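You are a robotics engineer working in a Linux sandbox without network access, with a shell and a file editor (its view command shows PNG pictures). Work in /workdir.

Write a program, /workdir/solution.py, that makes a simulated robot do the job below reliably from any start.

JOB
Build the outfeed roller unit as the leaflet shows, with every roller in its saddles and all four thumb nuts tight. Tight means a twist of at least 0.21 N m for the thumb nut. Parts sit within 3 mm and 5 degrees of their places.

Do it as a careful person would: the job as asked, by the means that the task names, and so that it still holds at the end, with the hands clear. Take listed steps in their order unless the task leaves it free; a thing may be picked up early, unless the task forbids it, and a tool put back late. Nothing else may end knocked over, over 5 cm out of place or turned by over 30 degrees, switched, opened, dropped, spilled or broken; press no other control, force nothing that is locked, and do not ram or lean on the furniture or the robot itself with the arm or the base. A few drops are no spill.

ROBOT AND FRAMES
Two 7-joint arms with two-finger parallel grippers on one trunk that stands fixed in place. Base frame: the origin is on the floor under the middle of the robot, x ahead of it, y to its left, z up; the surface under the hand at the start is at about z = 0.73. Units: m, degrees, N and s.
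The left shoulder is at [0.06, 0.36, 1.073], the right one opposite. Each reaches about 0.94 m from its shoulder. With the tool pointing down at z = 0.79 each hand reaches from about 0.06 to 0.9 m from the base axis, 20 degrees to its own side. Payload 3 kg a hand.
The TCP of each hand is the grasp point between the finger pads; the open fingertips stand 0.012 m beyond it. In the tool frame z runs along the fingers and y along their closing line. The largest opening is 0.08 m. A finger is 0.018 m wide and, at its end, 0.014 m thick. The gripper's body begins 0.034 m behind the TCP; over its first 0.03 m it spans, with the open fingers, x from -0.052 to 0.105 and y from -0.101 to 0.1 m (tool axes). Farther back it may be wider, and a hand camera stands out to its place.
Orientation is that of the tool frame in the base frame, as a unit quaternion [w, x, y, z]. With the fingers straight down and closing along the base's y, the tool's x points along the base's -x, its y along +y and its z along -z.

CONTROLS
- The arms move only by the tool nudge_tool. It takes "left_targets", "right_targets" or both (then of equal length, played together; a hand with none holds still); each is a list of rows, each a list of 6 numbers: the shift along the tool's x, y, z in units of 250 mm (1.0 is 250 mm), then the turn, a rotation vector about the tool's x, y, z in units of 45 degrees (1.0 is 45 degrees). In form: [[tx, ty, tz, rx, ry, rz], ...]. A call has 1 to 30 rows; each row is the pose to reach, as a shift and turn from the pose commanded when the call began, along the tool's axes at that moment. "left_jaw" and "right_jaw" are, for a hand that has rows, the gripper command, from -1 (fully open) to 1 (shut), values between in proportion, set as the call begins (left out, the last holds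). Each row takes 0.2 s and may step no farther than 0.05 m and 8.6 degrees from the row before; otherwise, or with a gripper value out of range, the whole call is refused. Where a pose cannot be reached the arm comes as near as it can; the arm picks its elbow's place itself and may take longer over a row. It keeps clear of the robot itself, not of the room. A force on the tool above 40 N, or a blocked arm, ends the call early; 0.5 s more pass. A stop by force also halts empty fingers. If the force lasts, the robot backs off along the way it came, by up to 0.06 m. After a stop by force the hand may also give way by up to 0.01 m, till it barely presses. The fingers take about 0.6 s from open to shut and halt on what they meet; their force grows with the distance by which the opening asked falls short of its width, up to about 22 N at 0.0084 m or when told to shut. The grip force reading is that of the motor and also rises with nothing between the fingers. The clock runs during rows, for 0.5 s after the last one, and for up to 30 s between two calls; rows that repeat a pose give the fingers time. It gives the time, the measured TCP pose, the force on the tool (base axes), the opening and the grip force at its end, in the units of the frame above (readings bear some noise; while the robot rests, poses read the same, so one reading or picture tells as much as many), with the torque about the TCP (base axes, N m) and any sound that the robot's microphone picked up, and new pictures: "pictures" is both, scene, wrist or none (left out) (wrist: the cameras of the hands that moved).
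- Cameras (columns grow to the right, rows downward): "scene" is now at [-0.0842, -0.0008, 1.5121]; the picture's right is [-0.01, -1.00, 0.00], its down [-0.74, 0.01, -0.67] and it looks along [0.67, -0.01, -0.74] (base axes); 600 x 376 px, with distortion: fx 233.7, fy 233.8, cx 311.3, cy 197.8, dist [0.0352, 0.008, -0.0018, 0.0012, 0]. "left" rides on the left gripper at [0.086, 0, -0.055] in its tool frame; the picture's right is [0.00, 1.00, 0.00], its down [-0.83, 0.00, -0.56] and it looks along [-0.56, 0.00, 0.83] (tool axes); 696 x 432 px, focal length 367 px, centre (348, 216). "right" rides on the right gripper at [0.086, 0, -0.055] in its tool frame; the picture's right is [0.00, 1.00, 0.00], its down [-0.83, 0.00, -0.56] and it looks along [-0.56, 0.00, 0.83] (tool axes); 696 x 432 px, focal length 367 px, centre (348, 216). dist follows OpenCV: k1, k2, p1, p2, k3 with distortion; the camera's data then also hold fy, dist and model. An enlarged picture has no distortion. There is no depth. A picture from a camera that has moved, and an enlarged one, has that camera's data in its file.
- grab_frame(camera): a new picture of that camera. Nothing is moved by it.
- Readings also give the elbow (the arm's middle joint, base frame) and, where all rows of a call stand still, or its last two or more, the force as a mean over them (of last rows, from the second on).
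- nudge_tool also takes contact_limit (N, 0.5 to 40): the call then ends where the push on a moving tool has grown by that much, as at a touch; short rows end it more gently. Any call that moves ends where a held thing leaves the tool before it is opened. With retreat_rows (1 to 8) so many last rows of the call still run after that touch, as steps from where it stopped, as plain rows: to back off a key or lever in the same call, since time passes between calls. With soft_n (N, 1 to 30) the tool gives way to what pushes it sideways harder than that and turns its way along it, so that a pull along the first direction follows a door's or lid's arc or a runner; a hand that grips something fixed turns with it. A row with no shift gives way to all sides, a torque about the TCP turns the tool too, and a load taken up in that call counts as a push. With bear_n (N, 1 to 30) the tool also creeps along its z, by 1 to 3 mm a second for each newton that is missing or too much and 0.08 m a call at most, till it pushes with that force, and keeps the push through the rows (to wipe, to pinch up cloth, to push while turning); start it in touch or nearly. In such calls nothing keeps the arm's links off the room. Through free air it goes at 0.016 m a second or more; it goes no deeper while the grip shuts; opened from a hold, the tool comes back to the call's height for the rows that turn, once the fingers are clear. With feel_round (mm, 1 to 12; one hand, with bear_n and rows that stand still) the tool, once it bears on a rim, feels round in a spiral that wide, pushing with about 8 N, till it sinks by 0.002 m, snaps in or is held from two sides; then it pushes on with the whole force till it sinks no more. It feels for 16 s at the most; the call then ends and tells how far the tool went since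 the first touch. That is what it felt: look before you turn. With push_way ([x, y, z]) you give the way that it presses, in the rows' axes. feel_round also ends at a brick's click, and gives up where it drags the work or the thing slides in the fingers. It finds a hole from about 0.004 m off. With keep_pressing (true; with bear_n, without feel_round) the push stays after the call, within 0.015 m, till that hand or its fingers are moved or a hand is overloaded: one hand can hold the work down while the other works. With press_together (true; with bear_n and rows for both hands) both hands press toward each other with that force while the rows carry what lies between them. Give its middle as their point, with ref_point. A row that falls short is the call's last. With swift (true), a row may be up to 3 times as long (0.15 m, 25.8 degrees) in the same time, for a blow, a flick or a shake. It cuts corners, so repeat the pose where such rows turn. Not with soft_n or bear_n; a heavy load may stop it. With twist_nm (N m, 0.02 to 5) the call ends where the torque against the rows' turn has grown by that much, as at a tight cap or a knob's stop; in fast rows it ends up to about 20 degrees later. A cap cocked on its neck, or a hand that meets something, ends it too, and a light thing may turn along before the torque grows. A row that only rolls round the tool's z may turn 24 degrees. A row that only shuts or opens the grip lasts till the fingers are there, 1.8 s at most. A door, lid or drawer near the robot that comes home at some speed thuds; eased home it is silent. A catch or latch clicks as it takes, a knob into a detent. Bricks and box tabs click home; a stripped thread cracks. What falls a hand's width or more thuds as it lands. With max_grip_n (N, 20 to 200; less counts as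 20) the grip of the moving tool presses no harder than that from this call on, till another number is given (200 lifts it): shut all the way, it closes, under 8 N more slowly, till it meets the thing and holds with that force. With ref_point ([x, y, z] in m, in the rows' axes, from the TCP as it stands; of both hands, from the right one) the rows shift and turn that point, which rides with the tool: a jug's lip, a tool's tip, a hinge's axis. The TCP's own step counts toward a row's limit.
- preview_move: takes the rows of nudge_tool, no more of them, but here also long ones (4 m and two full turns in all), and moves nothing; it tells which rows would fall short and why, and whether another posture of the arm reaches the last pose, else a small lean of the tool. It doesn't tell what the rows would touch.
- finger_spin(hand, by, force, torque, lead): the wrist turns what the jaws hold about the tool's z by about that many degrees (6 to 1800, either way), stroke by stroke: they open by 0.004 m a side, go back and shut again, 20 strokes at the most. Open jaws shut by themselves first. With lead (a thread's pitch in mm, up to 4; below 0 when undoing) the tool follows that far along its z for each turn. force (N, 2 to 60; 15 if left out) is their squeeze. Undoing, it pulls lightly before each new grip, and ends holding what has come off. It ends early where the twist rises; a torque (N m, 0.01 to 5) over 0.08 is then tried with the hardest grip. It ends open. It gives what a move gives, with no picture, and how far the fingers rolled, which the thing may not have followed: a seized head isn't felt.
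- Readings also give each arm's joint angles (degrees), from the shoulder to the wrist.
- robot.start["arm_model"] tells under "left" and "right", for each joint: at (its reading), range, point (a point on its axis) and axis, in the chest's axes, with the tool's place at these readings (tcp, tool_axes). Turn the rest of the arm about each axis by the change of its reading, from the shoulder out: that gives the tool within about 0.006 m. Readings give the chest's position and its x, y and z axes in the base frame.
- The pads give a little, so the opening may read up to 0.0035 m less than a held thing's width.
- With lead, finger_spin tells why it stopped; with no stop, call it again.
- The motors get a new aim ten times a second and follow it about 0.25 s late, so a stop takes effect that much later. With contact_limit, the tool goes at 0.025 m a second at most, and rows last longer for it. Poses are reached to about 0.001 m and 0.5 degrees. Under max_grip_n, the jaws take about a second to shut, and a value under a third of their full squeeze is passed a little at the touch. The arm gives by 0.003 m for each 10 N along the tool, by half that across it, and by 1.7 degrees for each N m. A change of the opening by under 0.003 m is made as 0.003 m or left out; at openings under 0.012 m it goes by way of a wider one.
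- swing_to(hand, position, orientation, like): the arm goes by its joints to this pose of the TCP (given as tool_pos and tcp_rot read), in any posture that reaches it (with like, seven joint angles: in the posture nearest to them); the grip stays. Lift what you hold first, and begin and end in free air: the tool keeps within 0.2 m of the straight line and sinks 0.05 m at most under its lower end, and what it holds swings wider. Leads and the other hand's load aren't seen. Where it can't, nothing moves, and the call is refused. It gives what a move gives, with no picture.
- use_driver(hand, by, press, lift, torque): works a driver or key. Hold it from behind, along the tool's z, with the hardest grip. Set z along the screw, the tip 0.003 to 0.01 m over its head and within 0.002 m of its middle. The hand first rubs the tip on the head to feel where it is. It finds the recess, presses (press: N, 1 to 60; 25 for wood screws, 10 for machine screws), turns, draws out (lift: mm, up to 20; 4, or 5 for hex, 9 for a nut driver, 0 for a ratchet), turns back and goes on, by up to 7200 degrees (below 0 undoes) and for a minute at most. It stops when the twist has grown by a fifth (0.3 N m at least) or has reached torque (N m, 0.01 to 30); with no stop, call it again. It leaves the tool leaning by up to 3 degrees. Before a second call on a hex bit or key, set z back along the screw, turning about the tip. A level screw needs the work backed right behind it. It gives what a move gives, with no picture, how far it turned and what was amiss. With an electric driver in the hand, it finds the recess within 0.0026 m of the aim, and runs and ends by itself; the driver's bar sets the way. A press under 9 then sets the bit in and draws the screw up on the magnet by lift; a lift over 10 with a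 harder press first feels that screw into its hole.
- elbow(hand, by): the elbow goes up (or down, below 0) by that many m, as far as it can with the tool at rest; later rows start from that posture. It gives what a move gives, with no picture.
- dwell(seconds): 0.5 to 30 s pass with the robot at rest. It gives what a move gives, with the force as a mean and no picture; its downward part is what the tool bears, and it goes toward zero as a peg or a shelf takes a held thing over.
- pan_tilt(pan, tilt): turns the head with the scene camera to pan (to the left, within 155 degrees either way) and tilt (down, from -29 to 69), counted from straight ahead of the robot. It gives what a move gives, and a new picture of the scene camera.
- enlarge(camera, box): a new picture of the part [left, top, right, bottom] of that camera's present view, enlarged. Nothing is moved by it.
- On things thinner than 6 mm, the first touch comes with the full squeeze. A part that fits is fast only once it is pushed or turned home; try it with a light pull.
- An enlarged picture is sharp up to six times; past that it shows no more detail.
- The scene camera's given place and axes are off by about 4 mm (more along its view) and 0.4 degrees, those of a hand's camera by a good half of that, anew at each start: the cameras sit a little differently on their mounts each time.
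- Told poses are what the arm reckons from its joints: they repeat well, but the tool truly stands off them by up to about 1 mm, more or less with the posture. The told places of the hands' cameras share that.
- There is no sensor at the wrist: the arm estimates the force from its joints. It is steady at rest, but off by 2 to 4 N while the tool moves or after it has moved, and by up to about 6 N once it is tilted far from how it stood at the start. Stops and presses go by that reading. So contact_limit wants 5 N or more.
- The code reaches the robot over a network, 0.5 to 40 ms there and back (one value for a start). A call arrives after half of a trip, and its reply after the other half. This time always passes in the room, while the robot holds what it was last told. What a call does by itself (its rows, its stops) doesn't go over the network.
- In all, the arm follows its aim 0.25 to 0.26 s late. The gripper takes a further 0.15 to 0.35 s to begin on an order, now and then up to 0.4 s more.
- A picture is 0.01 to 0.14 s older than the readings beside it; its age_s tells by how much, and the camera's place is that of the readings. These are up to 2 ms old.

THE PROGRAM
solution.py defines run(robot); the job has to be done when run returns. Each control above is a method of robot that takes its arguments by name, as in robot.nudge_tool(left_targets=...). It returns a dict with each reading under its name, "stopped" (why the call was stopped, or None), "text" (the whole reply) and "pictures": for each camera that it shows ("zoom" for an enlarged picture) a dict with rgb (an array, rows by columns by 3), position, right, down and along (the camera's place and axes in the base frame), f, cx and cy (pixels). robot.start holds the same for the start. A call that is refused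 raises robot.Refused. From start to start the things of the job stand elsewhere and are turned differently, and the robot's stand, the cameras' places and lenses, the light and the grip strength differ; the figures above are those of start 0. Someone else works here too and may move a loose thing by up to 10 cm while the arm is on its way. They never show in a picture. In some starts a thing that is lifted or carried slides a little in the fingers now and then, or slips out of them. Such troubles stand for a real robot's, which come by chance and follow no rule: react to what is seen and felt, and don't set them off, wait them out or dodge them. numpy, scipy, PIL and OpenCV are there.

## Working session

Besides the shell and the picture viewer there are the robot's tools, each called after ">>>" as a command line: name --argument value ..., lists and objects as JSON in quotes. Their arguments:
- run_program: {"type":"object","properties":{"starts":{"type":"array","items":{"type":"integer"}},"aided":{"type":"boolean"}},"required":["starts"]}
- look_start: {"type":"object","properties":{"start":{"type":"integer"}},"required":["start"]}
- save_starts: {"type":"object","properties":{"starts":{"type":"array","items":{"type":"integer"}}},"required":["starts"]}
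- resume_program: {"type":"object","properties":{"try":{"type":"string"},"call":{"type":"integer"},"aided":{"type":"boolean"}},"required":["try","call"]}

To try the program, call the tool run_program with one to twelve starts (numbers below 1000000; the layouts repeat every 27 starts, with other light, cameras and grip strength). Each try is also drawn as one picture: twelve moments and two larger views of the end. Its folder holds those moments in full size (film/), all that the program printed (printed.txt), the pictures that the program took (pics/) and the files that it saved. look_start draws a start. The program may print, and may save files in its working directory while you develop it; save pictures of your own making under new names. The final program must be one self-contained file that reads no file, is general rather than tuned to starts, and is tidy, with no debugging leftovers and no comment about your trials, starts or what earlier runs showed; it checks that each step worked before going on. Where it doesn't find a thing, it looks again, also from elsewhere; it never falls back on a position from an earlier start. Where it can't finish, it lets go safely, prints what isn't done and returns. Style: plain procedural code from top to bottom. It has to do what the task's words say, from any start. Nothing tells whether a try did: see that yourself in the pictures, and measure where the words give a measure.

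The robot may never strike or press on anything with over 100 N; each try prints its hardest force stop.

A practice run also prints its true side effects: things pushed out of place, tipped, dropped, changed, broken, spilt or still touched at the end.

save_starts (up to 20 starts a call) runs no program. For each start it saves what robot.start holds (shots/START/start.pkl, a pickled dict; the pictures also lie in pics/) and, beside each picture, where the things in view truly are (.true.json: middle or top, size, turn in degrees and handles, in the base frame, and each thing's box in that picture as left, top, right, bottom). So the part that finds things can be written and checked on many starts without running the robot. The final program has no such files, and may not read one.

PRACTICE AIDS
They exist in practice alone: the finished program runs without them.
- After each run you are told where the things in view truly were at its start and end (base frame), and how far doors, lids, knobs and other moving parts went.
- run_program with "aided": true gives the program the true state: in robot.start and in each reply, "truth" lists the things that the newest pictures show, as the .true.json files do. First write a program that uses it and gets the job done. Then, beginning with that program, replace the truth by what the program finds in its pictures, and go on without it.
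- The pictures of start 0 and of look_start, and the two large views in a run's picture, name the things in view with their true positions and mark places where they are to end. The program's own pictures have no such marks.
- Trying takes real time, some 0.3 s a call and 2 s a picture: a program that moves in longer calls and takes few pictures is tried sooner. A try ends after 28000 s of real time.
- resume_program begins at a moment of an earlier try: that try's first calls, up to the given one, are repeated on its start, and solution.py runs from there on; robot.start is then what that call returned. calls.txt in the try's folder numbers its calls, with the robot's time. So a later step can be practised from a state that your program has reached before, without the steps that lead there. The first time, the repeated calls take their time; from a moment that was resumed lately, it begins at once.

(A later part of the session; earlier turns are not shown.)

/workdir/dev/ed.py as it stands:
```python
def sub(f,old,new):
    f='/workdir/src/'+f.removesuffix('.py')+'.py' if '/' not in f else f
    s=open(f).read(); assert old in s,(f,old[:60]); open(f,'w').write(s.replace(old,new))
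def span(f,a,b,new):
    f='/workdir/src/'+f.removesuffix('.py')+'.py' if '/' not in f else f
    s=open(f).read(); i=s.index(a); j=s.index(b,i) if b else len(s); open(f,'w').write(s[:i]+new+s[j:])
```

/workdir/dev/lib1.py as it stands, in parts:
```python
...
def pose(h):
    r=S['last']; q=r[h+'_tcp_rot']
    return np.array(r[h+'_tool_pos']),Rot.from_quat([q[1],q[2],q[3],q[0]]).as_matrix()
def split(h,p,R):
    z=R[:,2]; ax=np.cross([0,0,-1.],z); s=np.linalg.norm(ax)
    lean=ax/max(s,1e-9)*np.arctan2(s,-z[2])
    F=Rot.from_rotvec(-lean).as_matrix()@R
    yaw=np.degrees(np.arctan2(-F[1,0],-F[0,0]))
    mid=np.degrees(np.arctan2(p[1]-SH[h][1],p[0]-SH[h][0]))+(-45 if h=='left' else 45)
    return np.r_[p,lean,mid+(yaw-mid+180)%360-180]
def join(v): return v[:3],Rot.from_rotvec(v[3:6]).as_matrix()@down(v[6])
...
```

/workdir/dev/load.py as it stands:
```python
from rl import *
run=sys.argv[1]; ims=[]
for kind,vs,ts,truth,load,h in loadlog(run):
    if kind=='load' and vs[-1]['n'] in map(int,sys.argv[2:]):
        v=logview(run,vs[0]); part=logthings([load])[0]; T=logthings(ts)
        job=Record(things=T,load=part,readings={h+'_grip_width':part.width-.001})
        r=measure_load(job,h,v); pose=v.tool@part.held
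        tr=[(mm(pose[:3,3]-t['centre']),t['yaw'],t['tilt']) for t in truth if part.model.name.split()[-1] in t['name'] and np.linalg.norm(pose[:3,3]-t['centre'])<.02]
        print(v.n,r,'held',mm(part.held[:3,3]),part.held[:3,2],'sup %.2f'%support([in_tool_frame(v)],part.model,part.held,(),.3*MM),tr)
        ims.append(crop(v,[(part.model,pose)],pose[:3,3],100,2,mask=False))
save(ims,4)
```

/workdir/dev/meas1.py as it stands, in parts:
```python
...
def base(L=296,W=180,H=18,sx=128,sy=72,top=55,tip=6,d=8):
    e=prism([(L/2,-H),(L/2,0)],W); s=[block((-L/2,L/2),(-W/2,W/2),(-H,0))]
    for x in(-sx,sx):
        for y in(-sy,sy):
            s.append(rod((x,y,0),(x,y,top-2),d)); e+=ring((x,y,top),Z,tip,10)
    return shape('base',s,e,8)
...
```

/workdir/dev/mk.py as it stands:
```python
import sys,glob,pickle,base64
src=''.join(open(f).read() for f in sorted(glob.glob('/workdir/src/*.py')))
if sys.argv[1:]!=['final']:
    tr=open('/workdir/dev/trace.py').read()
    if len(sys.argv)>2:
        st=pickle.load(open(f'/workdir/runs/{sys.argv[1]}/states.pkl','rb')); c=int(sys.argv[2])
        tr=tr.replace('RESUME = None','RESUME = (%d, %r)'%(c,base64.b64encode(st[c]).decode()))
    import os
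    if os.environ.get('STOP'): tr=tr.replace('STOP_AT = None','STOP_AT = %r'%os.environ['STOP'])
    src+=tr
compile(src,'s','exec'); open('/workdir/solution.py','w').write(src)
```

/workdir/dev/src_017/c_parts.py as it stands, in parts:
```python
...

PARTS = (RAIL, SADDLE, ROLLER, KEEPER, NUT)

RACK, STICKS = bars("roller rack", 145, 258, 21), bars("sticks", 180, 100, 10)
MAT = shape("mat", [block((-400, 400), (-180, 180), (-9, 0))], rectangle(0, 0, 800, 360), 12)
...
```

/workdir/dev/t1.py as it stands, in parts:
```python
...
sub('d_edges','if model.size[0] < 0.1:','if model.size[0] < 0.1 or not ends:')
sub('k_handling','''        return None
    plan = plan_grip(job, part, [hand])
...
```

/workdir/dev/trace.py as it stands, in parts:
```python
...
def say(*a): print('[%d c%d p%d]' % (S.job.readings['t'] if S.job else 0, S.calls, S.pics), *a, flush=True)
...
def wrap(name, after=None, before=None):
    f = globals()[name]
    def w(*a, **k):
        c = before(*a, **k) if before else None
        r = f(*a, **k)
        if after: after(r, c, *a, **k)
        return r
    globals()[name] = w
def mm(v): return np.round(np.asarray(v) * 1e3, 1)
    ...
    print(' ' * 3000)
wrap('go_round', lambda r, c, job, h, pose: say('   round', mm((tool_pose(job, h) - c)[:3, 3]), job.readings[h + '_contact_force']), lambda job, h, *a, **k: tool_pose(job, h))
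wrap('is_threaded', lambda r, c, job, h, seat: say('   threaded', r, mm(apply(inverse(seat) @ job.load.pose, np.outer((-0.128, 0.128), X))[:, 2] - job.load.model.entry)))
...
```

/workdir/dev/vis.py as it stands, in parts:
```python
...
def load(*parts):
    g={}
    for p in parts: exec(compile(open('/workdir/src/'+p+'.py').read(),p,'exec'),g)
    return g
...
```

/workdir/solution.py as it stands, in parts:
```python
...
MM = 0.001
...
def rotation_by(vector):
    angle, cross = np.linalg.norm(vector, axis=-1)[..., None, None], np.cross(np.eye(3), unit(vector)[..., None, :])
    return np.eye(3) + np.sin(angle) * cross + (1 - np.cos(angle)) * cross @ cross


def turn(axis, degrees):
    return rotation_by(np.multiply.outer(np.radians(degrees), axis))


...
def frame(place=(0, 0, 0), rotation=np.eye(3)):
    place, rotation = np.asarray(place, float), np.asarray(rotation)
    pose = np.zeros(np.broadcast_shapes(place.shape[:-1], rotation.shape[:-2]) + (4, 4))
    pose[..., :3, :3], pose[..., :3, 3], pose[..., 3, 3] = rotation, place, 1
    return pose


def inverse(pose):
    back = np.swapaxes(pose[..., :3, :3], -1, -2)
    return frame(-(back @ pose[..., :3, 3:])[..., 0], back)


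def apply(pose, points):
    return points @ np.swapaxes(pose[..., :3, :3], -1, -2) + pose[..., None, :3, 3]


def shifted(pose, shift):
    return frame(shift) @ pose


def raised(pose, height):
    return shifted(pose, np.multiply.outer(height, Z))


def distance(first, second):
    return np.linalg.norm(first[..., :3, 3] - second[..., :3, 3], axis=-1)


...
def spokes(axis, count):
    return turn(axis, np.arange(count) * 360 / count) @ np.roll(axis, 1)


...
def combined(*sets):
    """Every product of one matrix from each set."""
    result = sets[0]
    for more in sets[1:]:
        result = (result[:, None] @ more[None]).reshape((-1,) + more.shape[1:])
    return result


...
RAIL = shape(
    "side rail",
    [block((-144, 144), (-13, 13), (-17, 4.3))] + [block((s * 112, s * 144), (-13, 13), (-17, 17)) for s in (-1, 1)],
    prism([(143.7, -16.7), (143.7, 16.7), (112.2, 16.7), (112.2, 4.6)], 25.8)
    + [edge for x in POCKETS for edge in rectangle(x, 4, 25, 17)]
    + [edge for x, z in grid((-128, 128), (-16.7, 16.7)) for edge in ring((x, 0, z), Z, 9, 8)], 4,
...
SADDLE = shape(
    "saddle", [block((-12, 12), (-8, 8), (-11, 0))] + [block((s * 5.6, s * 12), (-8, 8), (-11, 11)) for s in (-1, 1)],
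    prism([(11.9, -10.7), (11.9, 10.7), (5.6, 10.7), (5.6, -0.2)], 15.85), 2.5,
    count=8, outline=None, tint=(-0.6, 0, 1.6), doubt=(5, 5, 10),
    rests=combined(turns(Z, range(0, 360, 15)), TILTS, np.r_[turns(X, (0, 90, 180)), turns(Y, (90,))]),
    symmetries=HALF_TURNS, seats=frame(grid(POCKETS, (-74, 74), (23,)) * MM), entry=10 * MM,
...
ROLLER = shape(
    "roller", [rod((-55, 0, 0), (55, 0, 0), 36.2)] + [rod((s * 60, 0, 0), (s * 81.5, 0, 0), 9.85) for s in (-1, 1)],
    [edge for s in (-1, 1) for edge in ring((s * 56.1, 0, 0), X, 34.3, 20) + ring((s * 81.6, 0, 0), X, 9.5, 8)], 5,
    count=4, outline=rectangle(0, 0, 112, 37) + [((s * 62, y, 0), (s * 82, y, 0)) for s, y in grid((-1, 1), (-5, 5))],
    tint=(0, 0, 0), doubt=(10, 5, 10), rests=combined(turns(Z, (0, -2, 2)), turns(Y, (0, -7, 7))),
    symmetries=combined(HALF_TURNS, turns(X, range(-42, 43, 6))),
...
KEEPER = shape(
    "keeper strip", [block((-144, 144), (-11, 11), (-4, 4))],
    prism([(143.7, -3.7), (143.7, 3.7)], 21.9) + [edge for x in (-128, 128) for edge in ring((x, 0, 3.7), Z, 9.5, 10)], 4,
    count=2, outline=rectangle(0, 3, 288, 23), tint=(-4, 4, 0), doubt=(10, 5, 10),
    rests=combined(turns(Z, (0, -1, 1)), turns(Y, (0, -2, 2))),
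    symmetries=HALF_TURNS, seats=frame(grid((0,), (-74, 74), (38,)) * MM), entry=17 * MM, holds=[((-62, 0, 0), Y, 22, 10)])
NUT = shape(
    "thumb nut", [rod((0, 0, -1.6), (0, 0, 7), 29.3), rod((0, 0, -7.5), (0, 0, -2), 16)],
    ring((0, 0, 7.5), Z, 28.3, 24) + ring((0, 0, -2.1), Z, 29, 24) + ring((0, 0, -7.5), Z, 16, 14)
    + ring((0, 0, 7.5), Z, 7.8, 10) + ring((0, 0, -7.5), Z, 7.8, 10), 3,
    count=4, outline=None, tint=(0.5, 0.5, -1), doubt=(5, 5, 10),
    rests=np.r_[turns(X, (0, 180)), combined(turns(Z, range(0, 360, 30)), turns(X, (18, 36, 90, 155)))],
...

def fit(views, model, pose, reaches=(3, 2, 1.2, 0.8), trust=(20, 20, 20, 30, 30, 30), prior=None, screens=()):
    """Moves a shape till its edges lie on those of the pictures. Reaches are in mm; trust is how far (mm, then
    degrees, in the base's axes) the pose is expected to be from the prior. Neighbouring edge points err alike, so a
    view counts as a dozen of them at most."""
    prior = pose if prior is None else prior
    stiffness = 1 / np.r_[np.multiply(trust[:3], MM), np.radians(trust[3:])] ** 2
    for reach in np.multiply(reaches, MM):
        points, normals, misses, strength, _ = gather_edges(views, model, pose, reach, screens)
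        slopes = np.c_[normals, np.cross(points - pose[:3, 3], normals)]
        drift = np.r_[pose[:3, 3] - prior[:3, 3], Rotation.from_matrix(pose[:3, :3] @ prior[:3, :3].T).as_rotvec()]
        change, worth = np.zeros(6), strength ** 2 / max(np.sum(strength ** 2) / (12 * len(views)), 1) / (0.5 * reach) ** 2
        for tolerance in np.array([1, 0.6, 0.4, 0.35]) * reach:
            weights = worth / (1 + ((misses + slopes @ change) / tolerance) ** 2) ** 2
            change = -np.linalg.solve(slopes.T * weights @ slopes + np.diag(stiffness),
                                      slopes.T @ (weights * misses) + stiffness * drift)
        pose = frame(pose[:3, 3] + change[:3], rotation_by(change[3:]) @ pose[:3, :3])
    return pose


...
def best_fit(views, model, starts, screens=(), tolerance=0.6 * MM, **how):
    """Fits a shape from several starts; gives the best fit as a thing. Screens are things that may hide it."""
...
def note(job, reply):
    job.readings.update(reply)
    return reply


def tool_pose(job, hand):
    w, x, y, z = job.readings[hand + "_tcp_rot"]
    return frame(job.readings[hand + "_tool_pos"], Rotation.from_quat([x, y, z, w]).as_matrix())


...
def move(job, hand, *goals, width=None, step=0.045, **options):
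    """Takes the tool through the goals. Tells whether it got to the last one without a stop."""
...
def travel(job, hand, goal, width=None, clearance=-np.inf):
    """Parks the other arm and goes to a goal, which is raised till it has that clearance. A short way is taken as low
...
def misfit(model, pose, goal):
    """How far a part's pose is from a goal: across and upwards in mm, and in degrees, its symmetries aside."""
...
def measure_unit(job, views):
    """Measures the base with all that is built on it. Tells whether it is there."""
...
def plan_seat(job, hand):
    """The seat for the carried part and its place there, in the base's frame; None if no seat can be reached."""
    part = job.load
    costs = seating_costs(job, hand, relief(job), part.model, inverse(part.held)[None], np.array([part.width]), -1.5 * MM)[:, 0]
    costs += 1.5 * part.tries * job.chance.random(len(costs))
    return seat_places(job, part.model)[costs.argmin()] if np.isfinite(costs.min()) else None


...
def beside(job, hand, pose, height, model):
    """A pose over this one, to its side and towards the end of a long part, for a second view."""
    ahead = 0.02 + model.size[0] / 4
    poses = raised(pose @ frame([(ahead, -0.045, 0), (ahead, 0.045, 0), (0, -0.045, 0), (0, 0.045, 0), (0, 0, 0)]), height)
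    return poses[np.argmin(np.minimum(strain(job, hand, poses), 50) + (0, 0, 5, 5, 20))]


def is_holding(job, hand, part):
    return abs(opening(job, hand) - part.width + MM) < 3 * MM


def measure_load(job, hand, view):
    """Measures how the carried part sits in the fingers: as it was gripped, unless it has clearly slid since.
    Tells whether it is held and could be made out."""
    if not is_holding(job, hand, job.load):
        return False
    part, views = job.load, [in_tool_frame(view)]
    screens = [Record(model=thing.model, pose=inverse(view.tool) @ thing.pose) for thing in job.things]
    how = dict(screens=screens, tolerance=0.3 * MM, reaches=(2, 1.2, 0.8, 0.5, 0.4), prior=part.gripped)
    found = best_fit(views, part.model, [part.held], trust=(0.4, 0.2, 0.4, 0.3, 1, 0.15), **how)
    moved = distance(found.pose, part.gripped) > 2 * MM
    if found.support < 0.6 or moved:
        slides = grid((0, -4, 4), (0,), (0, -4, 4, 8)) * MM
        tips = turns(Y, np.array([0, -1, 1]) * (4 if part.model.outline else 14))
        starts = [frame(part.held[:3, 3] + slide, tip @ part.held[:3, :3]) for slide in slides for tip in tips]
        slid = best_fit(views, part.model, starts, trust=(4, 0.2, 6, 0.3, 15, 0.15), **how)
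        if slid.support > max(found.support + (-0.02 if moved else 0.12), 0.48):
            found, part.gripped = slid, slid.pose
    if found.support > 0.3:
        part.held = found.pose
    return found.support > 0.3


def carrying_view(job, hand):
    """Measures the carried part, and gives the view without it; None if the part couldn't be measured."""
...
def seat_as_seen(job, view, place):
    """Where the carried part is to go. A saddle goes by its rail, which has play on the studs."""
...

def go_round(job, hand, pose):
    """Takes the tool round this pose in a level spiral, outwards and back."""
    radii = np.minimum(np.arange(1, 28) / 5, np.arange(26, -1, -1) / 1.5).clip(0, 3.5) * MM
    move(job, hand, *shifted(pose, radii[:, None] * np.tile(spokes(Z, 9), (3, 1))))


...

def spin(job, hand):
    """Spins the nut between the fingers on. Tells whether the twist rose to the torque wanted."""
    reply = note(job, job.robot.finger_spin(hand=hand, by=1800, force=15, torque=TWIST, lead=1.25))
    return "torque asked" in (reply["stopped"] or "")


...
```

```bash
cd /workdir && cat > /tmp/e1.py <<'E'
import sys; sys.path.insert(0,'/workdir/dev')
from ed import *
span('k_handling', "def go_round(job, hand", "def spin(job, hand):", '''def go_round(job, hand):
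    """Presses the tool down a little and takes it round in a level spiral, outwards and back."""
    radii = np.minimum(1.5 + np.arange(27) / 6, np.arange(26, -1, -1) / 1.2) * MM
    move(job, hand, *shifted(raised(tool_pose(job, hand), -2.5 * MM), radii[:, None] * np.tile(spokes(Z, 9), (3, 1))))


def sway(job, hand, pivot):
    """Swings the tool to and fro about a stud, sinking a little meanwhile."""
    angles = np.sin(np.arange(1, 25) * np.pi / 6) * np.repeat((1.0, 1.6), 12)
    swings = frame(pivot - np.outer(np.linspace(0.5, 2.5, 24), Z * MM), turn(Z, angles)) @ frame(-pivot)
    move(job, hand, *(swings @ tool_pose(job, hand)))


def caught_ends(job, seat):
    """The holes of the carried strip, and which of them stand on the tips of their studs."""
    holes = apply(job.load.pose, np.outer((-128, 128), X * MM))
    return holes, holes[:, 2] > seat[2, 3] + job.load.model.entry - 3.5 * MM


def thread(job, hand, seat):
    """Lowers a strip just onto its studs and seeks those that it misses, for pushed on with one end caught it would jam.
    Tells whether both are in."""
    for _ in range(4):
        move(job, hand, raised(seat @ inverse(job.load.held), job.load.model.entry - 6 * MM), contact_limit=10)
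        if not carrying_view(job, hand):
            return False
        holes, caught = caught_ends(job, seat)
        if not caught.any():
            return True
        if caught.all():
            go_round(job, hand)
        else:
            sway(job, hand, holes[caught.argmin()])
    return False


def push_home(job, hand, seat, depth):
    """Lowers the carried part by that depth into its seat. If it is caught on a rim, it feels round for the way in."""
    part = job.load
    move(job, hand, raised(seat @ inverse(part.held), depth + 0.004))
    if part.model in (RAIL, KEEPER) and not thread(job, hand, seat):
        return
    goal = seat @ inverse(part.held)
    height = (tool_pose(job, hand) - goal)[2, 3]
    move(job, hand, raised(goal, height - MM), raised(goal, -0.7 * MM), contact_limit=10)
    if part.model in (SADDLE, ROLLER) and abs((tool_pose(job, hand) - goal)[2, 3] - depth) < 4.5 * MM:
        down = (-tool_pose(job, hand)[2, :3]).tolist()
        note(job, job.robot.nudge_tool(**{hand + "_targets": [[0] * 6] * 2}, bear_n=10, feel_round=3, push_way=down))


def aim(job, hand, place):
    """Carries the part over a place in the unit, looking from the side and from there. Gives the seat as seen, or None."""
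    part = job.load
    lookout = beside(job, hand, job.base.pose @ place @ inverse(part.held), part.model.entry + 0.06, part.model)
    far = carrying_view(job, hand) if travel(job, hand, lookout, clearance=0.015) else None
    if not far:
        return None
    measure_unit(job, [far])
    over = raised(job.base.pose @ place @ inverse(part.held), part.model.entry + 0.012)
    near = carrying_view(job, hand) if travel(job, hand, over) else None
    if not near or plan_seat(job, hand) is None:
        return None
    job.base.seen = measure_unit(job, [far, near])
    return seat_as_seen(job, near, place) if job.base.seen else None


def insert(job, hand):
    """Brings the carried part to a seat and pushes it home. Tells whether it is there."""
    part, model = job.load, job.load.model
    rest = 7.3 * MM * (model is NUT)
    for _ in range(3):
        place = plan_seat(job, hand) if carrying_view(job, hand) else None
        seat = None if place is None else aim(job, hand, place)
        if seat is None:
            return False
        push_home(job, hand, raised(seat, rest), model.entry - rest)
        carrying_view(job, hand)
        across, up, angle = misfit(model, tool_pose(job, hand) @ part.held, raised(seat, rest))
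        if is_holding(job, hand, part) and across < 4 and up < (12 if model is RAIL else 3) and angle < 6:
            return True
        move(job, hand, raised(tool_pose(job, hand), model.entry + 0.02 - up * MM))
    return False


''')
sub('d_edges', "prior=None, screens=()):\n    \"\"\"Moves a shape till its edges lie on those of the pictures. Reaches are in mm; trust is how far (mm, then\n    degrees, in the base's axes) the pose is expected to be from the prior. Neighbouring edge points err alike, so a\n    view counts as a dozen of them at most.\"\"\"",
 "prior=None, screens=(),\n        pivot=(0, 0, 0)):\n    \"\"\"Moves a shape till its edges lie on those of the pictures. Reaches are in mm; trust is how far (mm at the pivot,\n    then degrees, in the base's axes) the pose is expected to be from the prior. Neighbouring edge points err alike, so\n    a view counts as a dozen of them at most.\"\"\"")
sub('d_edges', '''        slopes = np.c_[normals, np.cross(points - pose[:3, 3], normals)]
        drift = np.r_[pose[:3, 3] - prior[:3, 3], Rotation''', '''        middle, expected = ((either @ frame(pivot))[:3, 3] for either in (pose, prior))
        slopes = np.c_[normals, np.cross(points - middle, normals)]
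        drift = np.r_[middle - expected, Rotation''')
sub('d_edges', "        pose = frame(pose[:3, 3] + change[:3], rotation_by(change[3:]) @ pose[:3, :3])", "        pose = frame(middle + change[:3], rotation_by(change[3:])) @ shifted(pose, -middle)")
sub('k_handling', '''    how = dict(screens=screens, tolerance=0.3 * MM, reaches=(2, 1.2, 0.8, 0.5, 0.4), prior=part.gripped)
    found = best_fit(views, part.model, [part.held], trust=(0.4, 0.2, 0.4, 0.3, 1, 0.15), **how)
    moved = distance(found.pose, part.gripped) > 2 * MM
''', '''    pivot = inverse(part.gripped)[:3, 3] * X
    how = dict(screens=screens, tolerance=0.3 * MM, reaches=(2, 1.2, 0.8, 0.5, 0.4), prior=part.gripped, pivot=pivot)
    found = best_fit(views, part.model, [part.held], trust=(0.4, 0.2, 0.4, 0.3, 2 if part.model.outline else 1, 0.15), **how)
    moved = distance(found.pose @ frame(pivot), part.gripped @ frame(pivot)) > 2 * MM
''')
sub('k_handling', '''        starts = [frame(part.held[:3, 3] + slide, tip @ part.held[:3, :3]) for slide in slides for tip in tips]
''', '''        middle = (part.held @ frame(pivot))[:3, 3]
        starts = combined(frame(middle + slides), frame(rotation=tips)) @ shifted(part.held, -middle)
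''')
s=open('/workdir/dev/trace.py').read()
s=s[:s.index("wrap('go_round'")]+'''for n in ('go_round', 'sway'): wrap(n, lambda r, c, job, h, *a, n=n: say('  ', n, mm((tool_pose(job, h) - c)[:3, 3]), job.readings[h + '_contact_force']), lambda job, h, *a, **k: tool_pose(job, h))
wrap('caught_ends', lambda r, c, job, seat: say('   ends', mm(r[0][:, 2] - seat[2, 3] - job.load.model.entry)))
wrap('push_home', lambda r, c, job, h, seat, d: say('   pushed', np.round(misfit(job.load.model, tool_pose(job, h) @ job.load.held, seat), 1)))
'''
open('/workdir/dev/trace.py','w').write(s)
E
python3 /tmp/e1.py; sed -i 's/if not real_insert(job, hand): raise Stuck(.test failed.)/if not real_insert(job, hand): return False/' dev/h_keeper.py
python3 dev/mk.py; cat dev/h_keeper.py >> solution.py; python3 -c "import solution"; ./py dev/load.py 017_start10 410 413 415 417
cat > dev/hk.sh <<'E'
for s in "$@"; do grep -E "TEST|RESULT|round|sway|ends|felt|pushed|==|STOP|SOUND|Stopped|done|Error|seat" runs/$s/printed.txt | grep -v -E "as much|found" | sed -E 's/ +/ /g; s/\[ /[/g; s/^\[[0-9]+ c[0-9]+ p[0-9]+\]//; s/(round|sway) \[([^]]*)\].*/\1/' | cut -c1-50 | tr '\n' ';' | sed 's/; TEST/\nTEST/g; s/; ==/\n==/g'; echo; echo; done
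E
```

```text
410 True held [-62.7  -0.    6.3] [-0.02 -0.   -1.  ] sup 0.63 [(array([-0.3,  0.1, -2.7]), 3.0, 0)]
413 True held [-62.7   0.    5.9] [-0.01  0.   -1.  ] sup 0.71 [(array([ 0.7, -0.1, -2.4]), -91.0, 1)]
415 True held [-62.4  -0.    1.3] [ 0.04 -0.   -1.  ] sup 0.65 [(array([-0.1, -0.7,  0. ]), -91.0, 3)]
417 True held [-62.2   0.1   0.8] [ 0.06  0.   -1.  ] sup 0.68 [(array([ 0.2,  0.1, -2.2]), -91.0, 3)]
```

>>> run_program --starts '[5,2]' --aided true

```text
start 5: the program ran to its end; ended at 510 s after 439 calls; force stops 0; side effects: none; picture: runs/022_start5/film.png
truly, at the start (base frame, m): side rail middle [0.518, 0.054, 0.756], turned -89.0 degrees; keeper strip middle [0.66, -0.252, 0.753], turned 0.0 degrees; side rail middle [0.805, 0.06, 0.756], turned -90.0 degrees; keeper strip middle [0.66, -0.307, 0.753], turned 0.0 degrees; nylon saddle middle [0.462, -0.31, 0.738], turned -62.0 degrees; nylon saddle middle [0.522, -0.157, 0.75], turned 51.0 degrees; nylon saddle middle [0.466, -0.07, 0.745], turned -24.0 degrees; nylon saddle middle [0.853, -0.073, 0.745], turned 174.0 degrees; nylon saddle middle [0.6, -0.359, 0.738], turned -127.0 degrees; nylon saddle middle [0.455, -0.25, 0.738], turned -60.0 degrees; nylon saddle middle [0.86, -0.17, 0.742], turned 79.0 degrees; nylon saddle middle [0.729, -0.155, 0.75], turned -132.0 degrees; steel roller middle [0.535, 0.341, 0.759], turned 0.0 degrees; steel roller middle [0.605, 0.341, 0.759], turned 0.0 degrees; steel roller middle [0.813, 0.359, 0.757], turned 166.0 degrees; steel roller middle [0.745, 0.341, 0.759], turned 0.0 degrees
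truly, at the end (base frame, m): side rail middle [0.743, 0.055, 0.774], turned -89.0 degrees; keeper strip middle [0.595, 0.054, 0.795], turned 91.0 degrees; side rail middle [0.595, 0.054, 0.774], turned -90.0 degrees; keeper strip middle [0.743, 0.054, 0.795], turned 91.0 degrees; nylon saddle middle [0.462, -0.31, 0.738], turned -62.0 degrees; nylon saddle middle [0.522, -0.157, 0.75], turned 51.0 degrees; nylon saddle middle [0.465, -0.07, 0.745], turned -24.0 degrees; nylon saddle middle [0.854, -0.073, 0.745], turned 175.0 degrees; nylon saddle middle [0.6, -0.359, 0.738], turned -127.0 degrees; nylon saddle middle [0.455, -0.25, 0.738], turned -60.0 degrees; nylon saddle middle [0.86, -0.17, 0.742], turned 79.0 degrees; nylon saddle middle [0.729, -0.155, 0.75], turned -132.0 degrees; steel roller middle [0.535, 0.341, 0.759], turned 0.0 degrees; steel roller middle [0.605, 0.341, 0.759], turned 0.0 degrees; steel roller middle [0.813, 0.359, 0.757], turned 166.0 degrees; steel roller middle [0.745, 0.341, 0.759], turned 0.0 degrees

start 2: the program ran to its end; ended at 584 s after 479 calls; force stops 0; side effects: none; picture: runs/022_start2/film.png
truly, at the start (base frame, m): side rail middle [0.581, 0.06, 0.756], turned -90.0 degrees; keeper strip middle [0.71, -0.252, 0.753], turned 0.0 degrees; side rail middle [0.855, 0.06, 0.756], turned -90.0 degrees; keeper strip middle [0.71, -0.307, 0.753], turned 0.0 degrees; nylon saddle middle [0.517, 0.103, 0.745], turned 23.0 degrees; nylon saddle middle [0.521, -0.296, 0.746], turned 135.0 degrees; nylon saddle middle [0.888, -0.229, 0.75], turned 128.0 degrees; nylon saddle middle [0.536, 0.003, 0.75], turned -112.0 degrees; nylon saddle middle [0.518, -0.111, 0.745], turned 0.0 degrees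; nylon saddle middle [0.675, -0.158, 0.75], turned -172.0 degrees; nylon saddle middle [0.501, -0.047, 0.738], turned -100.0 degrees; nylon saddle middle [0.913, -0.178, 0.738], turned 72.0 degrees; steel roller middle [0.585, 0.341, 0.759], turned 0.0 degrees; steel roller middle [0.655, 0.341, 0.759], turned 0.0 degrees; steel roller middle [0.725, 0.341, 0.759], turned 0.0 degrees; steel roller middle [0.83, 0.326, 0.757], turned -169.0 degrees
truly, at the end (base frame, m): side rail middle [0.643, 0.062, 0.774], turned -88.0 degrees; keeper strip middle [0.643, 0.062, 0.795], turned 92.0 degrees; side rail middle [0.791, 0.065, 0.774], turned 92.0 degrees; keeper strip middle [0.791, 0.066, 0.795], turned -88.0 degrees; nylon saddle middle [0.516, 0.104, 0.745], turned 23.0 degrees; nylon saddle middle [0.52, -0.296, 0.746], turned 134.0 degrees; nylon saddle middle [0.888, -0.229, 0.75], turned 128.0 degrees; nylon saddle middle [0.536, 0.003, 0.75], turned -112.0 degrees; nylon saddle middle [0.518, -0.111, 0.745], turned 0.0 degrees; nylon saddle middle [0.691, -0.227, 0.75], turned -175.0 degrees; nylon saddle middle [0.501, -0.047, 0.738], turned -100.0 degrees; nylon saddle middle [0.913, -0.178, 0.738], turned 72.0 degrees; steel roller middle [0.585, 0.341, 0.759], turned 0.0 degrees; steel roller middle [0.655, 0.341, 0.759], turned 0.0 degrees; steel roller middle [0.725, 0.341, 0.759], turned 0.0 degrees; steel roller middle [0.83, 0.326, 0.757], turned -169.0 degrees
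```

```bash
cd /workdir; bash dev/hk.sh 022_start2 022_start5
```

```text
 == side rail try 0 at [579 59 756] up [-0. -0. 1.
TEST 0 0 1; ends [-10.5 -0.4]; sway; ends [-8.9 -3.5]; sway; ends [-7.3 -6.2]; pushed [0.5 0.9 0.3]; RESULT true [0.644, 0.06, 0.775] 0
TEST 0 1.2 -0.6; ends [-1.2 -8.4]; sway; ends [-5.1 -7.1]; pushed [0.1 1. 0.4]; RESULT true [0.645, 0.06, 0.774] 0
TEST 2.3 0 0; ends [-1.2 2.5]; go_round; ends [-5.6 -5.4]; pushed [0.5 0.9 0.1]; RESULT true [0.646, 0.059, 0.774] 0
TEST 0 0 0; ends [-6.5 -5.9]; pushed [0.2 0.7 0.4]
== side rail try 0 at [853 61 754] up [0. 0. 1.] ; noseat [2.7 -128. 20. ] [-119.3 -119.3 15.7]; noseat [2.6 -128. 19.6] [-119.1 -119.1 15.9]
== side rail try 1 at [596 84 756] up [0. 0. 1.] ; noseat [-0.5 -128. 18.5] [-127.3 -127.3 0. ]; noseat [-0.4 -128. 18.4] [-126.9 -126.9 0.7]
== side rail try 2 at [580 65 756] up [-0. 0. 1.]
TEST 0 -2.3 0; ends [-1.6 0.4]; go_round; ends [-9.6 -1.4]; sway; ends [-6.8 -4.9]; pushed [0.6 -0.2 0.5]; RESULT true [0.792, 0.063, 0.774] 0
TEST 0 -1.3 -0.6; ends [-1.6 0.1]; go_round; ends [1.4 -15.4]; sway; ends [-4. -10.1]; pushed [1.5 0.7 0.8]; RESULT true [0.791, 0.063, 0.775] 0
TEST -1.5 1 0.4; ends [-1.4 0.8]; go_round; ends [-12. 0.9]; sway; ends [-8.6 -4.2]; pushed [0.5 -0.2 0.4]; RESULT true [0.792, 0.066, 0.774] 0
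TEST 0 0 0; ends [-2.4 -0.1]; go_round; ends [-4.9 -5.9]; pushed [0.4 -0.4 0.3]
== keeper strip try 0 at [709 -251 753] up [0. 0.
TEST 0 0 0.7; ends [-6.3 -1.9]; sway; ends [-5.4 -5.2]; pushed [0.6 0.9 0.5]; RESULT true [0.645, 0.064, 0.797] 1
TEST 2.3 0 0; ends [-0.7 -1.1]; go_round; ends [-4.8 -9.2]; pushed [0.2 -0.1 0.4]; RESULT true [0.645, 0.066, 0.796] 1
TEST 0 2.3 0; ends [-1.1 -9.9]; sway; ends [-4.5 -12.8]; pushed [1. 1.3 0.3]; RESULT true [0.643, 0.066, 0.796] 1
TEST 0 0 -0.7; ends [-6.1 0.2]; sway; ends [-5.3 -9.4]; pushed [0.2 -0. 0.5]; RESULT true [0.643, 0.065, 0.796] 0
TEST 0 0 0; ends [-6.7 -5.7]; pushed [0.1 0.1 0.1]
== keeper strip try 0 at [708 -306 752] up [-0. 0; STOP nudge_tool stopped in row 5 (right hand): th; SOUND ['heard: thud']
== keeper strip try 0 at [708 -303 752] up [-0. -
TEST 0 0 1.1; ends [-2.1 0.2]; go_round; ends [-2.8 -14.8]; sway; ends [-6.1 -9.5]; pushed [0.2 1.1 0.5]; RESULT true [0.79, 0.067, 0.796] 0
TEST 0 0 -1.1; ends [-6.5 0.8]; sway; ends [-5.4 -5.5]; pushed [0.5 -0. 0.2]; RESULT true [0.79, 0.066, 0.796] 0
== keeper strip try 1 at [576 -57 743] up [-0. -0
TEST 0 -2 0.3; ends [-1.2 0.3]; go_round; ends [-6.5 -9.1]; pushed [0.4 1.6 0.2];Not done: 8 x saddle not in place, 4 x roller not ;

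 == side rail try 0 at [804 59 754] up [-0. 0. 1.]
TEST 0 0 1; ends [-0.7 1.1]; go_round; ends [-8.6 1.1]; sway; ends [-8.3 -3.7]; pushed [0.6 0.4 0.3]; RESULT true [0.595, 0.06, 0.774] 0
TEST 0 1.2 -0.6; ends [-1.3 -8.8]; sway; ends [-4.4 -7.4]; pushed [0.4 1.1 0.3]; RESULT true [0.595, 0.059, 0.775] 0
TEST 2.3 0 0; ends [-6.3 -4.9]; pushed [0.4 -0.3 0.3]; RESULT true [0.596, 0.058, 0.774] 0
TEST 0 0 0; ends [-7.4 -5.8]; pushed [0.8 -0. 0.2]
== side rail try 0 at [516 53 757] up [-0. 0. 1.]
TEST 0 -2.3 0; ends [-12.8 0.4]; sway; ends [-5.7 -5. ]; pushed [0.8 0.1 0.3]; RESULT true [0.741, 0.059, 0.774] 0
TEST 0 -1.3 -0.6; ends [-1.1 0.8]; go_round; ends [-5.4 -4.8]; pushed [0.3 0.5 0.4]; RESULT true [0.74, 0.059, 0.774] 0
TEST -1.5 1 0.4; ends [-11.6 0.3]; sway; ends [-9. -2.5]; sway; ends [-7.3 -3. ]; sway; ends [-6.5 -5.7]; pushed [0.3 1.4 0.5]; RESULT true [0.742, 0.061, 0.774] 0
TEST 0 0 0; ends [-6.7 -6.2]; pushed [0.7 0.6 0.2]
== keeper strip try 0 at [658 -252 752] up [0. -0
TEST 0 0 0.7; ends [-1.5 0.5]; go_round; ends [-4.5 -8.2]; pushed [0.5 -0.4 0.5]; RESULT true [0.594, 0.058, 0.795] 1
TEST 2.3 0 0; ends [0.1 -2. ]; go_round; ends [-6.1 -7.9]; pushed [0.4 0.5 0.3]; RESULT true [0.593, 0.06, 0.796] 0
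TEST 0 2.3 0; ends [-6.1 0.5]; sway; ends [-6.8 -4.2]; pushed [1.1 0.7 0. ]; RESULT true [0.592, 0.059, 0.796] 0
TEST 0 0 -0.7; ends [-6.1 -3. ]; sway; ends [-7.3 -1.7]; sway; ends [-5.6 -7.6]; pushed [0.2 0.9 0.7]; RESULT true [0.592, 0.06, 0.795] 0
TEST 0 0 0; ends [-1.3 -12.5]; sway; ends [-4.9 -13.6]; pushed [0.4 0.1 0.5]
== keeper strip try 0 at [658 -307 752] up [-0. 0
TEST -1.5 -1.5 0.5; ends [-1. -3.1]; go_round; ends [-5. -9.4]; pushed [0.4 -0.1 0.3]; RESULT true [0.74, 0.059, 0.796] 0
TEST 0 0 1.1; ends [-6. -4.1]; pushed [0.1 -0.3 0.2]; RESULT true [0.741, 0.058, 0.797] 1
TEST 0 0 -1.1; ends [-6.1 -5.2]; pushed [1. 3.2 0.6]
TEST 0 0 0; ends [-5.6 -5.6]; pushed [0.9 2.8 0.4]
TEST 0 0 0; ends [-6.4 -6.2]; pushed [0.8 3.1 0.7]
== keeper strip try 1 at [682 53 760] up [-0. -0.
TEST 0 -2 0.3; ends [-1.3 -1.4]; go_round; ends [-6.3 -1.6]; sway; ends [-4.2 -10. ]; pushed [0.7 -0.1 0.5]; RESULT true [0.742, 0.055, 0.795] 0
TEST 0 0 0; ends [-6.4 -6.3]; pushed [0.5 -0.4 0.2];Not done: 8 x saddle not in place, 4 x roller not ;
```

```bash
cd /workdir && awk '/TEST 0 0 -1.1/{p=1} p&&n++<34' runs/022_start5/printed.txt | grep -v "as much" | sed -E 's/ +/ /g; s/\[ /[/g; s/^\[[0-9]+ /[/; s/(lean [0-9]+) \[.*/\1/' | cut -c1-150; grep -B1 -A6 "try 0 at \[ *658 -307" runs/022_start5/printed.txt | cut -c1-150
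```

```text
[c359 p164] TEST 0 0 -1.1
[c361 p164] move right True err [-0.1 0.3 0.2] [0.2 -0. 0.1] goal [742 -9 816] lean 12
[c362 p165] load True w21.6 sup 0.61 d [-0. -0. -0.1] [0. -0.1 0. ]
[c362 p165] ends [-6.1 -5.2]
[c363 p165] move right False err [0.8 -0. 3.2] [0.6 -0.2 -0.2] goal [742 -9 804] lean 12
[c363 p165] pushed [1. 3.2 0.6]
[c364 p166] load True w21.6 sup 0.61 d [-0.6 0.1 -2.7] [-0.1 -2.3 -0.1]
[c366 p167] load True w21.6 sup 0.73 d [-0. 0. 0.1] [0. 0.1 -0. ]
[c368 p168] load True w21.6 sup 0.68 d [0. 0. -0.1] [-0. -0. -0.]
[c368 p168] unit True [0.2 -0.3 0.2] [0.01, 0.0, 0.01]
[c370 p169] load True w21.6 sup 0.73 d [-0. -0.1 -0.1] [0. -0.1 0. ]
[c370 p169] unit True [0.1 -0.1 0.1] [-0.0, -0.0, -0.04]
[c370 p169] TEST 0 0 0
[c372 p169] move right True err [0.1 0.5 0.6] [0.2 0.1 -0.2] goal [742 -10 816] lean 10
[c373 p170] load True w21.6 sup 0.72 d [0. -0. 0.1] [-0. 0.1 -0. ]
[c373 p170] ends [-5.6 -5.6]
[c374 p170] move right True err [-0.6 0.5 3.1] [0.4 -0.2 0.1] goal [742 -10 804] lean 10
[c374 p170] pushed [0.9 2.8 0.4]
[c375 p171] load True w21.6 sup 0.64 d [-0.3 0. -2.2] [0. -2.1 0. ]
[c376 p171] move right True err [0.1 -1.5 -3.2] [-0.6 0.1 0.3] goal [741 -9 839] lean 10
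[c377 p172] load True w21.6 sup 0.71 d [-0. 0. 0.] [-0. -0. -0.]
[c379 p173] load True w21.6 sup 0.66 d [0. 0. -0.] [-0. 0.1 -0. ]
[c379 p173] unit True [-0.5 -0. 0.2] [0.0, 0.0, 0.01]
[c381 p174] load True w21.6 sup 0.71 d [-0.1 -0. -0.1] [0. -0.1 0. ]
[c381 p174] unit True [-0. 0. -0.1] [-0.01, -0.0, -0.02]
[c381 p174] TEST 0 0 0
[c383 p174] move right True err [-0.5 0.4 -0.1] [0.2 0. -0.2] goal [741 -9 816] lean 7
[c384 p175] load True w21.6 sup 0.71 d [0. 0. 0.1] [-0. 0.1 -0. ]
[c384 p175] ends [-6.4 -6.2]
[c385 p175] move right False err [0.7 0.1 3. ] [0.7 0.2 -0.1] goal [741 -9 804] lean 8
[c385 p175] pushed [0.8 3.1 0.7]
[c386 p176] load True w21.6 sup 0.66 d [-0.2 0.1 -1.7] [-0. -1.5 -0.1]
[384 c317 p148]  found True seat 1 sup 0.51 moved [-1.  -0.3 -0.1] terr [-1.  -1.1 -0.3]
[384 c317 p148] == keeper strip try 0 at [ 658 -307  752] up [-0.  0.  1.] real 392
[391 c323 p150]  found True seat None sup 0.77 moved [ 1.  -0.7  0.9] terr [-1.1 -1.1  0.2]
[391 c323 p150]  grip right c2.2 w22+25 lean 0 held [-62.  -0.   8.]
[394 c325 p150]    move right True err [-0.1 -0.  -0.5] [ 0.  -0.2  0.1] goal [ 596 -308  761] lean 0 [6.2, 32.0, -0.6, 127.2, 0.8, 20.6, 4.9]
[397 c327 p150]  take True
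[397 c328 p151]   load True w21.6 sup 0.60 d [-0.   0.   0.3] [-0.   0.2 -0. ]
[402 c332 p152]   load True w21.6 sup 0.73 d [-0.4 -0.   1.1] [-0.   0.5  0. ]
```

```bash
cd /workdir && cat > /tmp/e1.py <<'E'
import sys; sys.path.insert(0,'/workdir/dev')
from ed import *
sub('k_handling', '''def caught_ends(job, seat):
    """The holes of the carried strip, and which of them stand on the tips of their studs."""
    holes = apply(job.load.pose, np.outer((-128, 128), X * MM))
''', '''def caught_ends(job, hand, seat):
    """The holes of the carried strip, and which of them stand on the tips of their studs."""
    holes = apply(tool_pose(job, hand) @ job.load.held, np.outer((-128, 128), X * MM))
''')
sub('k_handling', "caught_ends(job, seat)\n", "caught_ends(job, hand, seat)\n")
sub('k_handling', "part.model in (RAIL, KEEPER) and", "part.model in STRIPS and")
sub('c_parts', "PARTS = (RAIL, SADDLE, ROLLER, KEEPER, NUT)\n", "PARTS = (RAIL, SADDLE, ROLLER, KEEPER, NUT)\nSTRIPS = (RAIL, KEEPER)\n")
sub('k_handling', '''        if is_holding(job, hand, part) and across < 4 and up < (12 if model is RAIL else 3) and angle < 6:
''', '''        down = (up < model.entry / MM / 2 and not caught_ends(job, hand, seat)[1].any()) if model in STRIPS else up < 3
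        if is_holding(job, hand, part) and down and across < 4.5 and angle < 6:
''')
sub('/workdir/dev/trace.py', "lambda r, c, job, seat: say('   ends'", "lambda r, c, job, h, seat: say('   ends'")
E
python3 /tmp/e1.py; python3 dev/mk.py; cat dev/brief.py; grep -h "STOP finger_spin" runs/017_start1/printed.txt | cut -c1-260 | tail -4; grep -h "STOP finger_spin" runs/01[5-7]*/printed.txt | sed 's/.*STOP//' | sed -E 's/[0-9.]+/N/g' | sort | uniq -c
```

```text
import sys,re
for run in sys.argv[1:]:
    out=[];cur=None
    for l in open(f'/workdir/runs/{run}/printed.txt'):
        l=l.rstrip()
        if not l: continue
        m=re.match(r'\[(\d+) c(\d+) p(\d+)\] +(.*)',l)
        if not m: out.append('\n'+l[:200]); continue
        t,c,p,s=m.groups()
        if s.startswith('=='):
            k=re.match(r'== (.*) try (\d+) at \[(.*?)\] up \[(.*?)\]',s); u=[float(x) for x in k[4].split()]
            out.append('\nc%s %s%s (%s)%s'%(c,k[1].split()[-1][:3],'#'+k[2] if k[2]!='0' else '',','.join(k[3].split()),'' if u[2]>.9 else ' u%.1f'%u[2]))
        elif s.startswith('grip None'): out.append(' NOGRIP')
        elif s.startswith('grip'): k=s.split(); out.append(' %s %s %s l%s'%(k[1][0],k[2],k[3],k[5]))
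        elif s.startswith('found False'): out.append(' LOST:p'+p)
        elif s.startswith('found True seat') and 'None' not in s: out.append(' S'+s.split()[3])
        elif s.startswith('take False'): out.append(' notake:p'+p)
        elif s.startswith('load False'): out.append(' load!%s:p%s'%(s.split()[2],p))
        elif s.startswith('unit False'): out.append(' unit!:p'+p)
        elif s.startswith('insert False'): out.append(' noins:p'+p)
        elif s.startswith('set_down'): out.append(' down')
        elif s.startswith('search'): out.append(' searched')
        elif s.startswith('added'): out.append(' +%s%s'%(s.split(' [')[0].split()[-1][:3],'?' if 'terr -' in s else ''))
        elif s.startswith('spin'): out.append(' sp%s'%s.split()[1].split('.')[0])
        elif s.startswith('move') and ' False' in s:
            e=[float(x) for x in re.search(r'err \[(.*?)\]',s)[1].split()]
            if max(map(abs,e))>3: out.append(' e(%d,%d,%d)'%tuple(map(round,e)))
        elif s.startswith('STOP') and 'changed by as much' not in s and 'finger_spin' not in s: out.append(' STOP['+s[5:70]+']')
        elif s.startswith('SOUND'): out.append(' '+s[:60])
        elif s.startswith('REFUSED'): out.append(' REF')
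        elif s.startswith('noseat'): out.append(' noseat')
        elif s.startswith('survey'): out.append('\n'+re.sub(r"[',()]",'',s)[:170])
        elif s.startswith('END'): out.append('\n'+s)
    txt=''.join(out).split('\n'); res=[]; n=0
    for l in txt:
        if re.fullmatch(r'c\d+ \w+ \([-\d,]+\)( sw)*( [lr] c[\d.]+ w[\d+]+ l\d+)( sw)*( S\d| sp\d+| sw)+',l): n+=1; continue
        res.append(l)
    print('##',run,'(%d plain)'%n,'\n'.join(res))
[835 c658 p225]    STOP finger_spin the twist at the wrist rose to the torque asked for
[1449 c902 p293]    STOP finger_spin the twist at the wrist rose to the torque asked for
[1667 c949 p305]    STOP finger_spin the twist at the wrist rose to the torque asked for
[1922 c1017 p322]    STOP finger_spin the twist at the wrist rose to the torque asked for
     28  finger_spin the twist at the wrist rose to the torque asked for
```

```bash
cd /workdir && python3 - <<'E'
s=open('dev/brief.py').read()
s=s.replace("        elif s.startswith('SOUND')","        elif s.startswith('felt'): out.append(' felt(%s)'%','.join('%d'%round(float(x)) for x in re.findall(r'-?[\\d.]+',s.split(']')[0])))\n        elif s.startswith(('sway','go_round')): out.append(' '+s.split()[0])\n        elif s.startswith('SOUND')")
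open('dev/brief.py','w').write(s)
E
```

```text
(no output)
```

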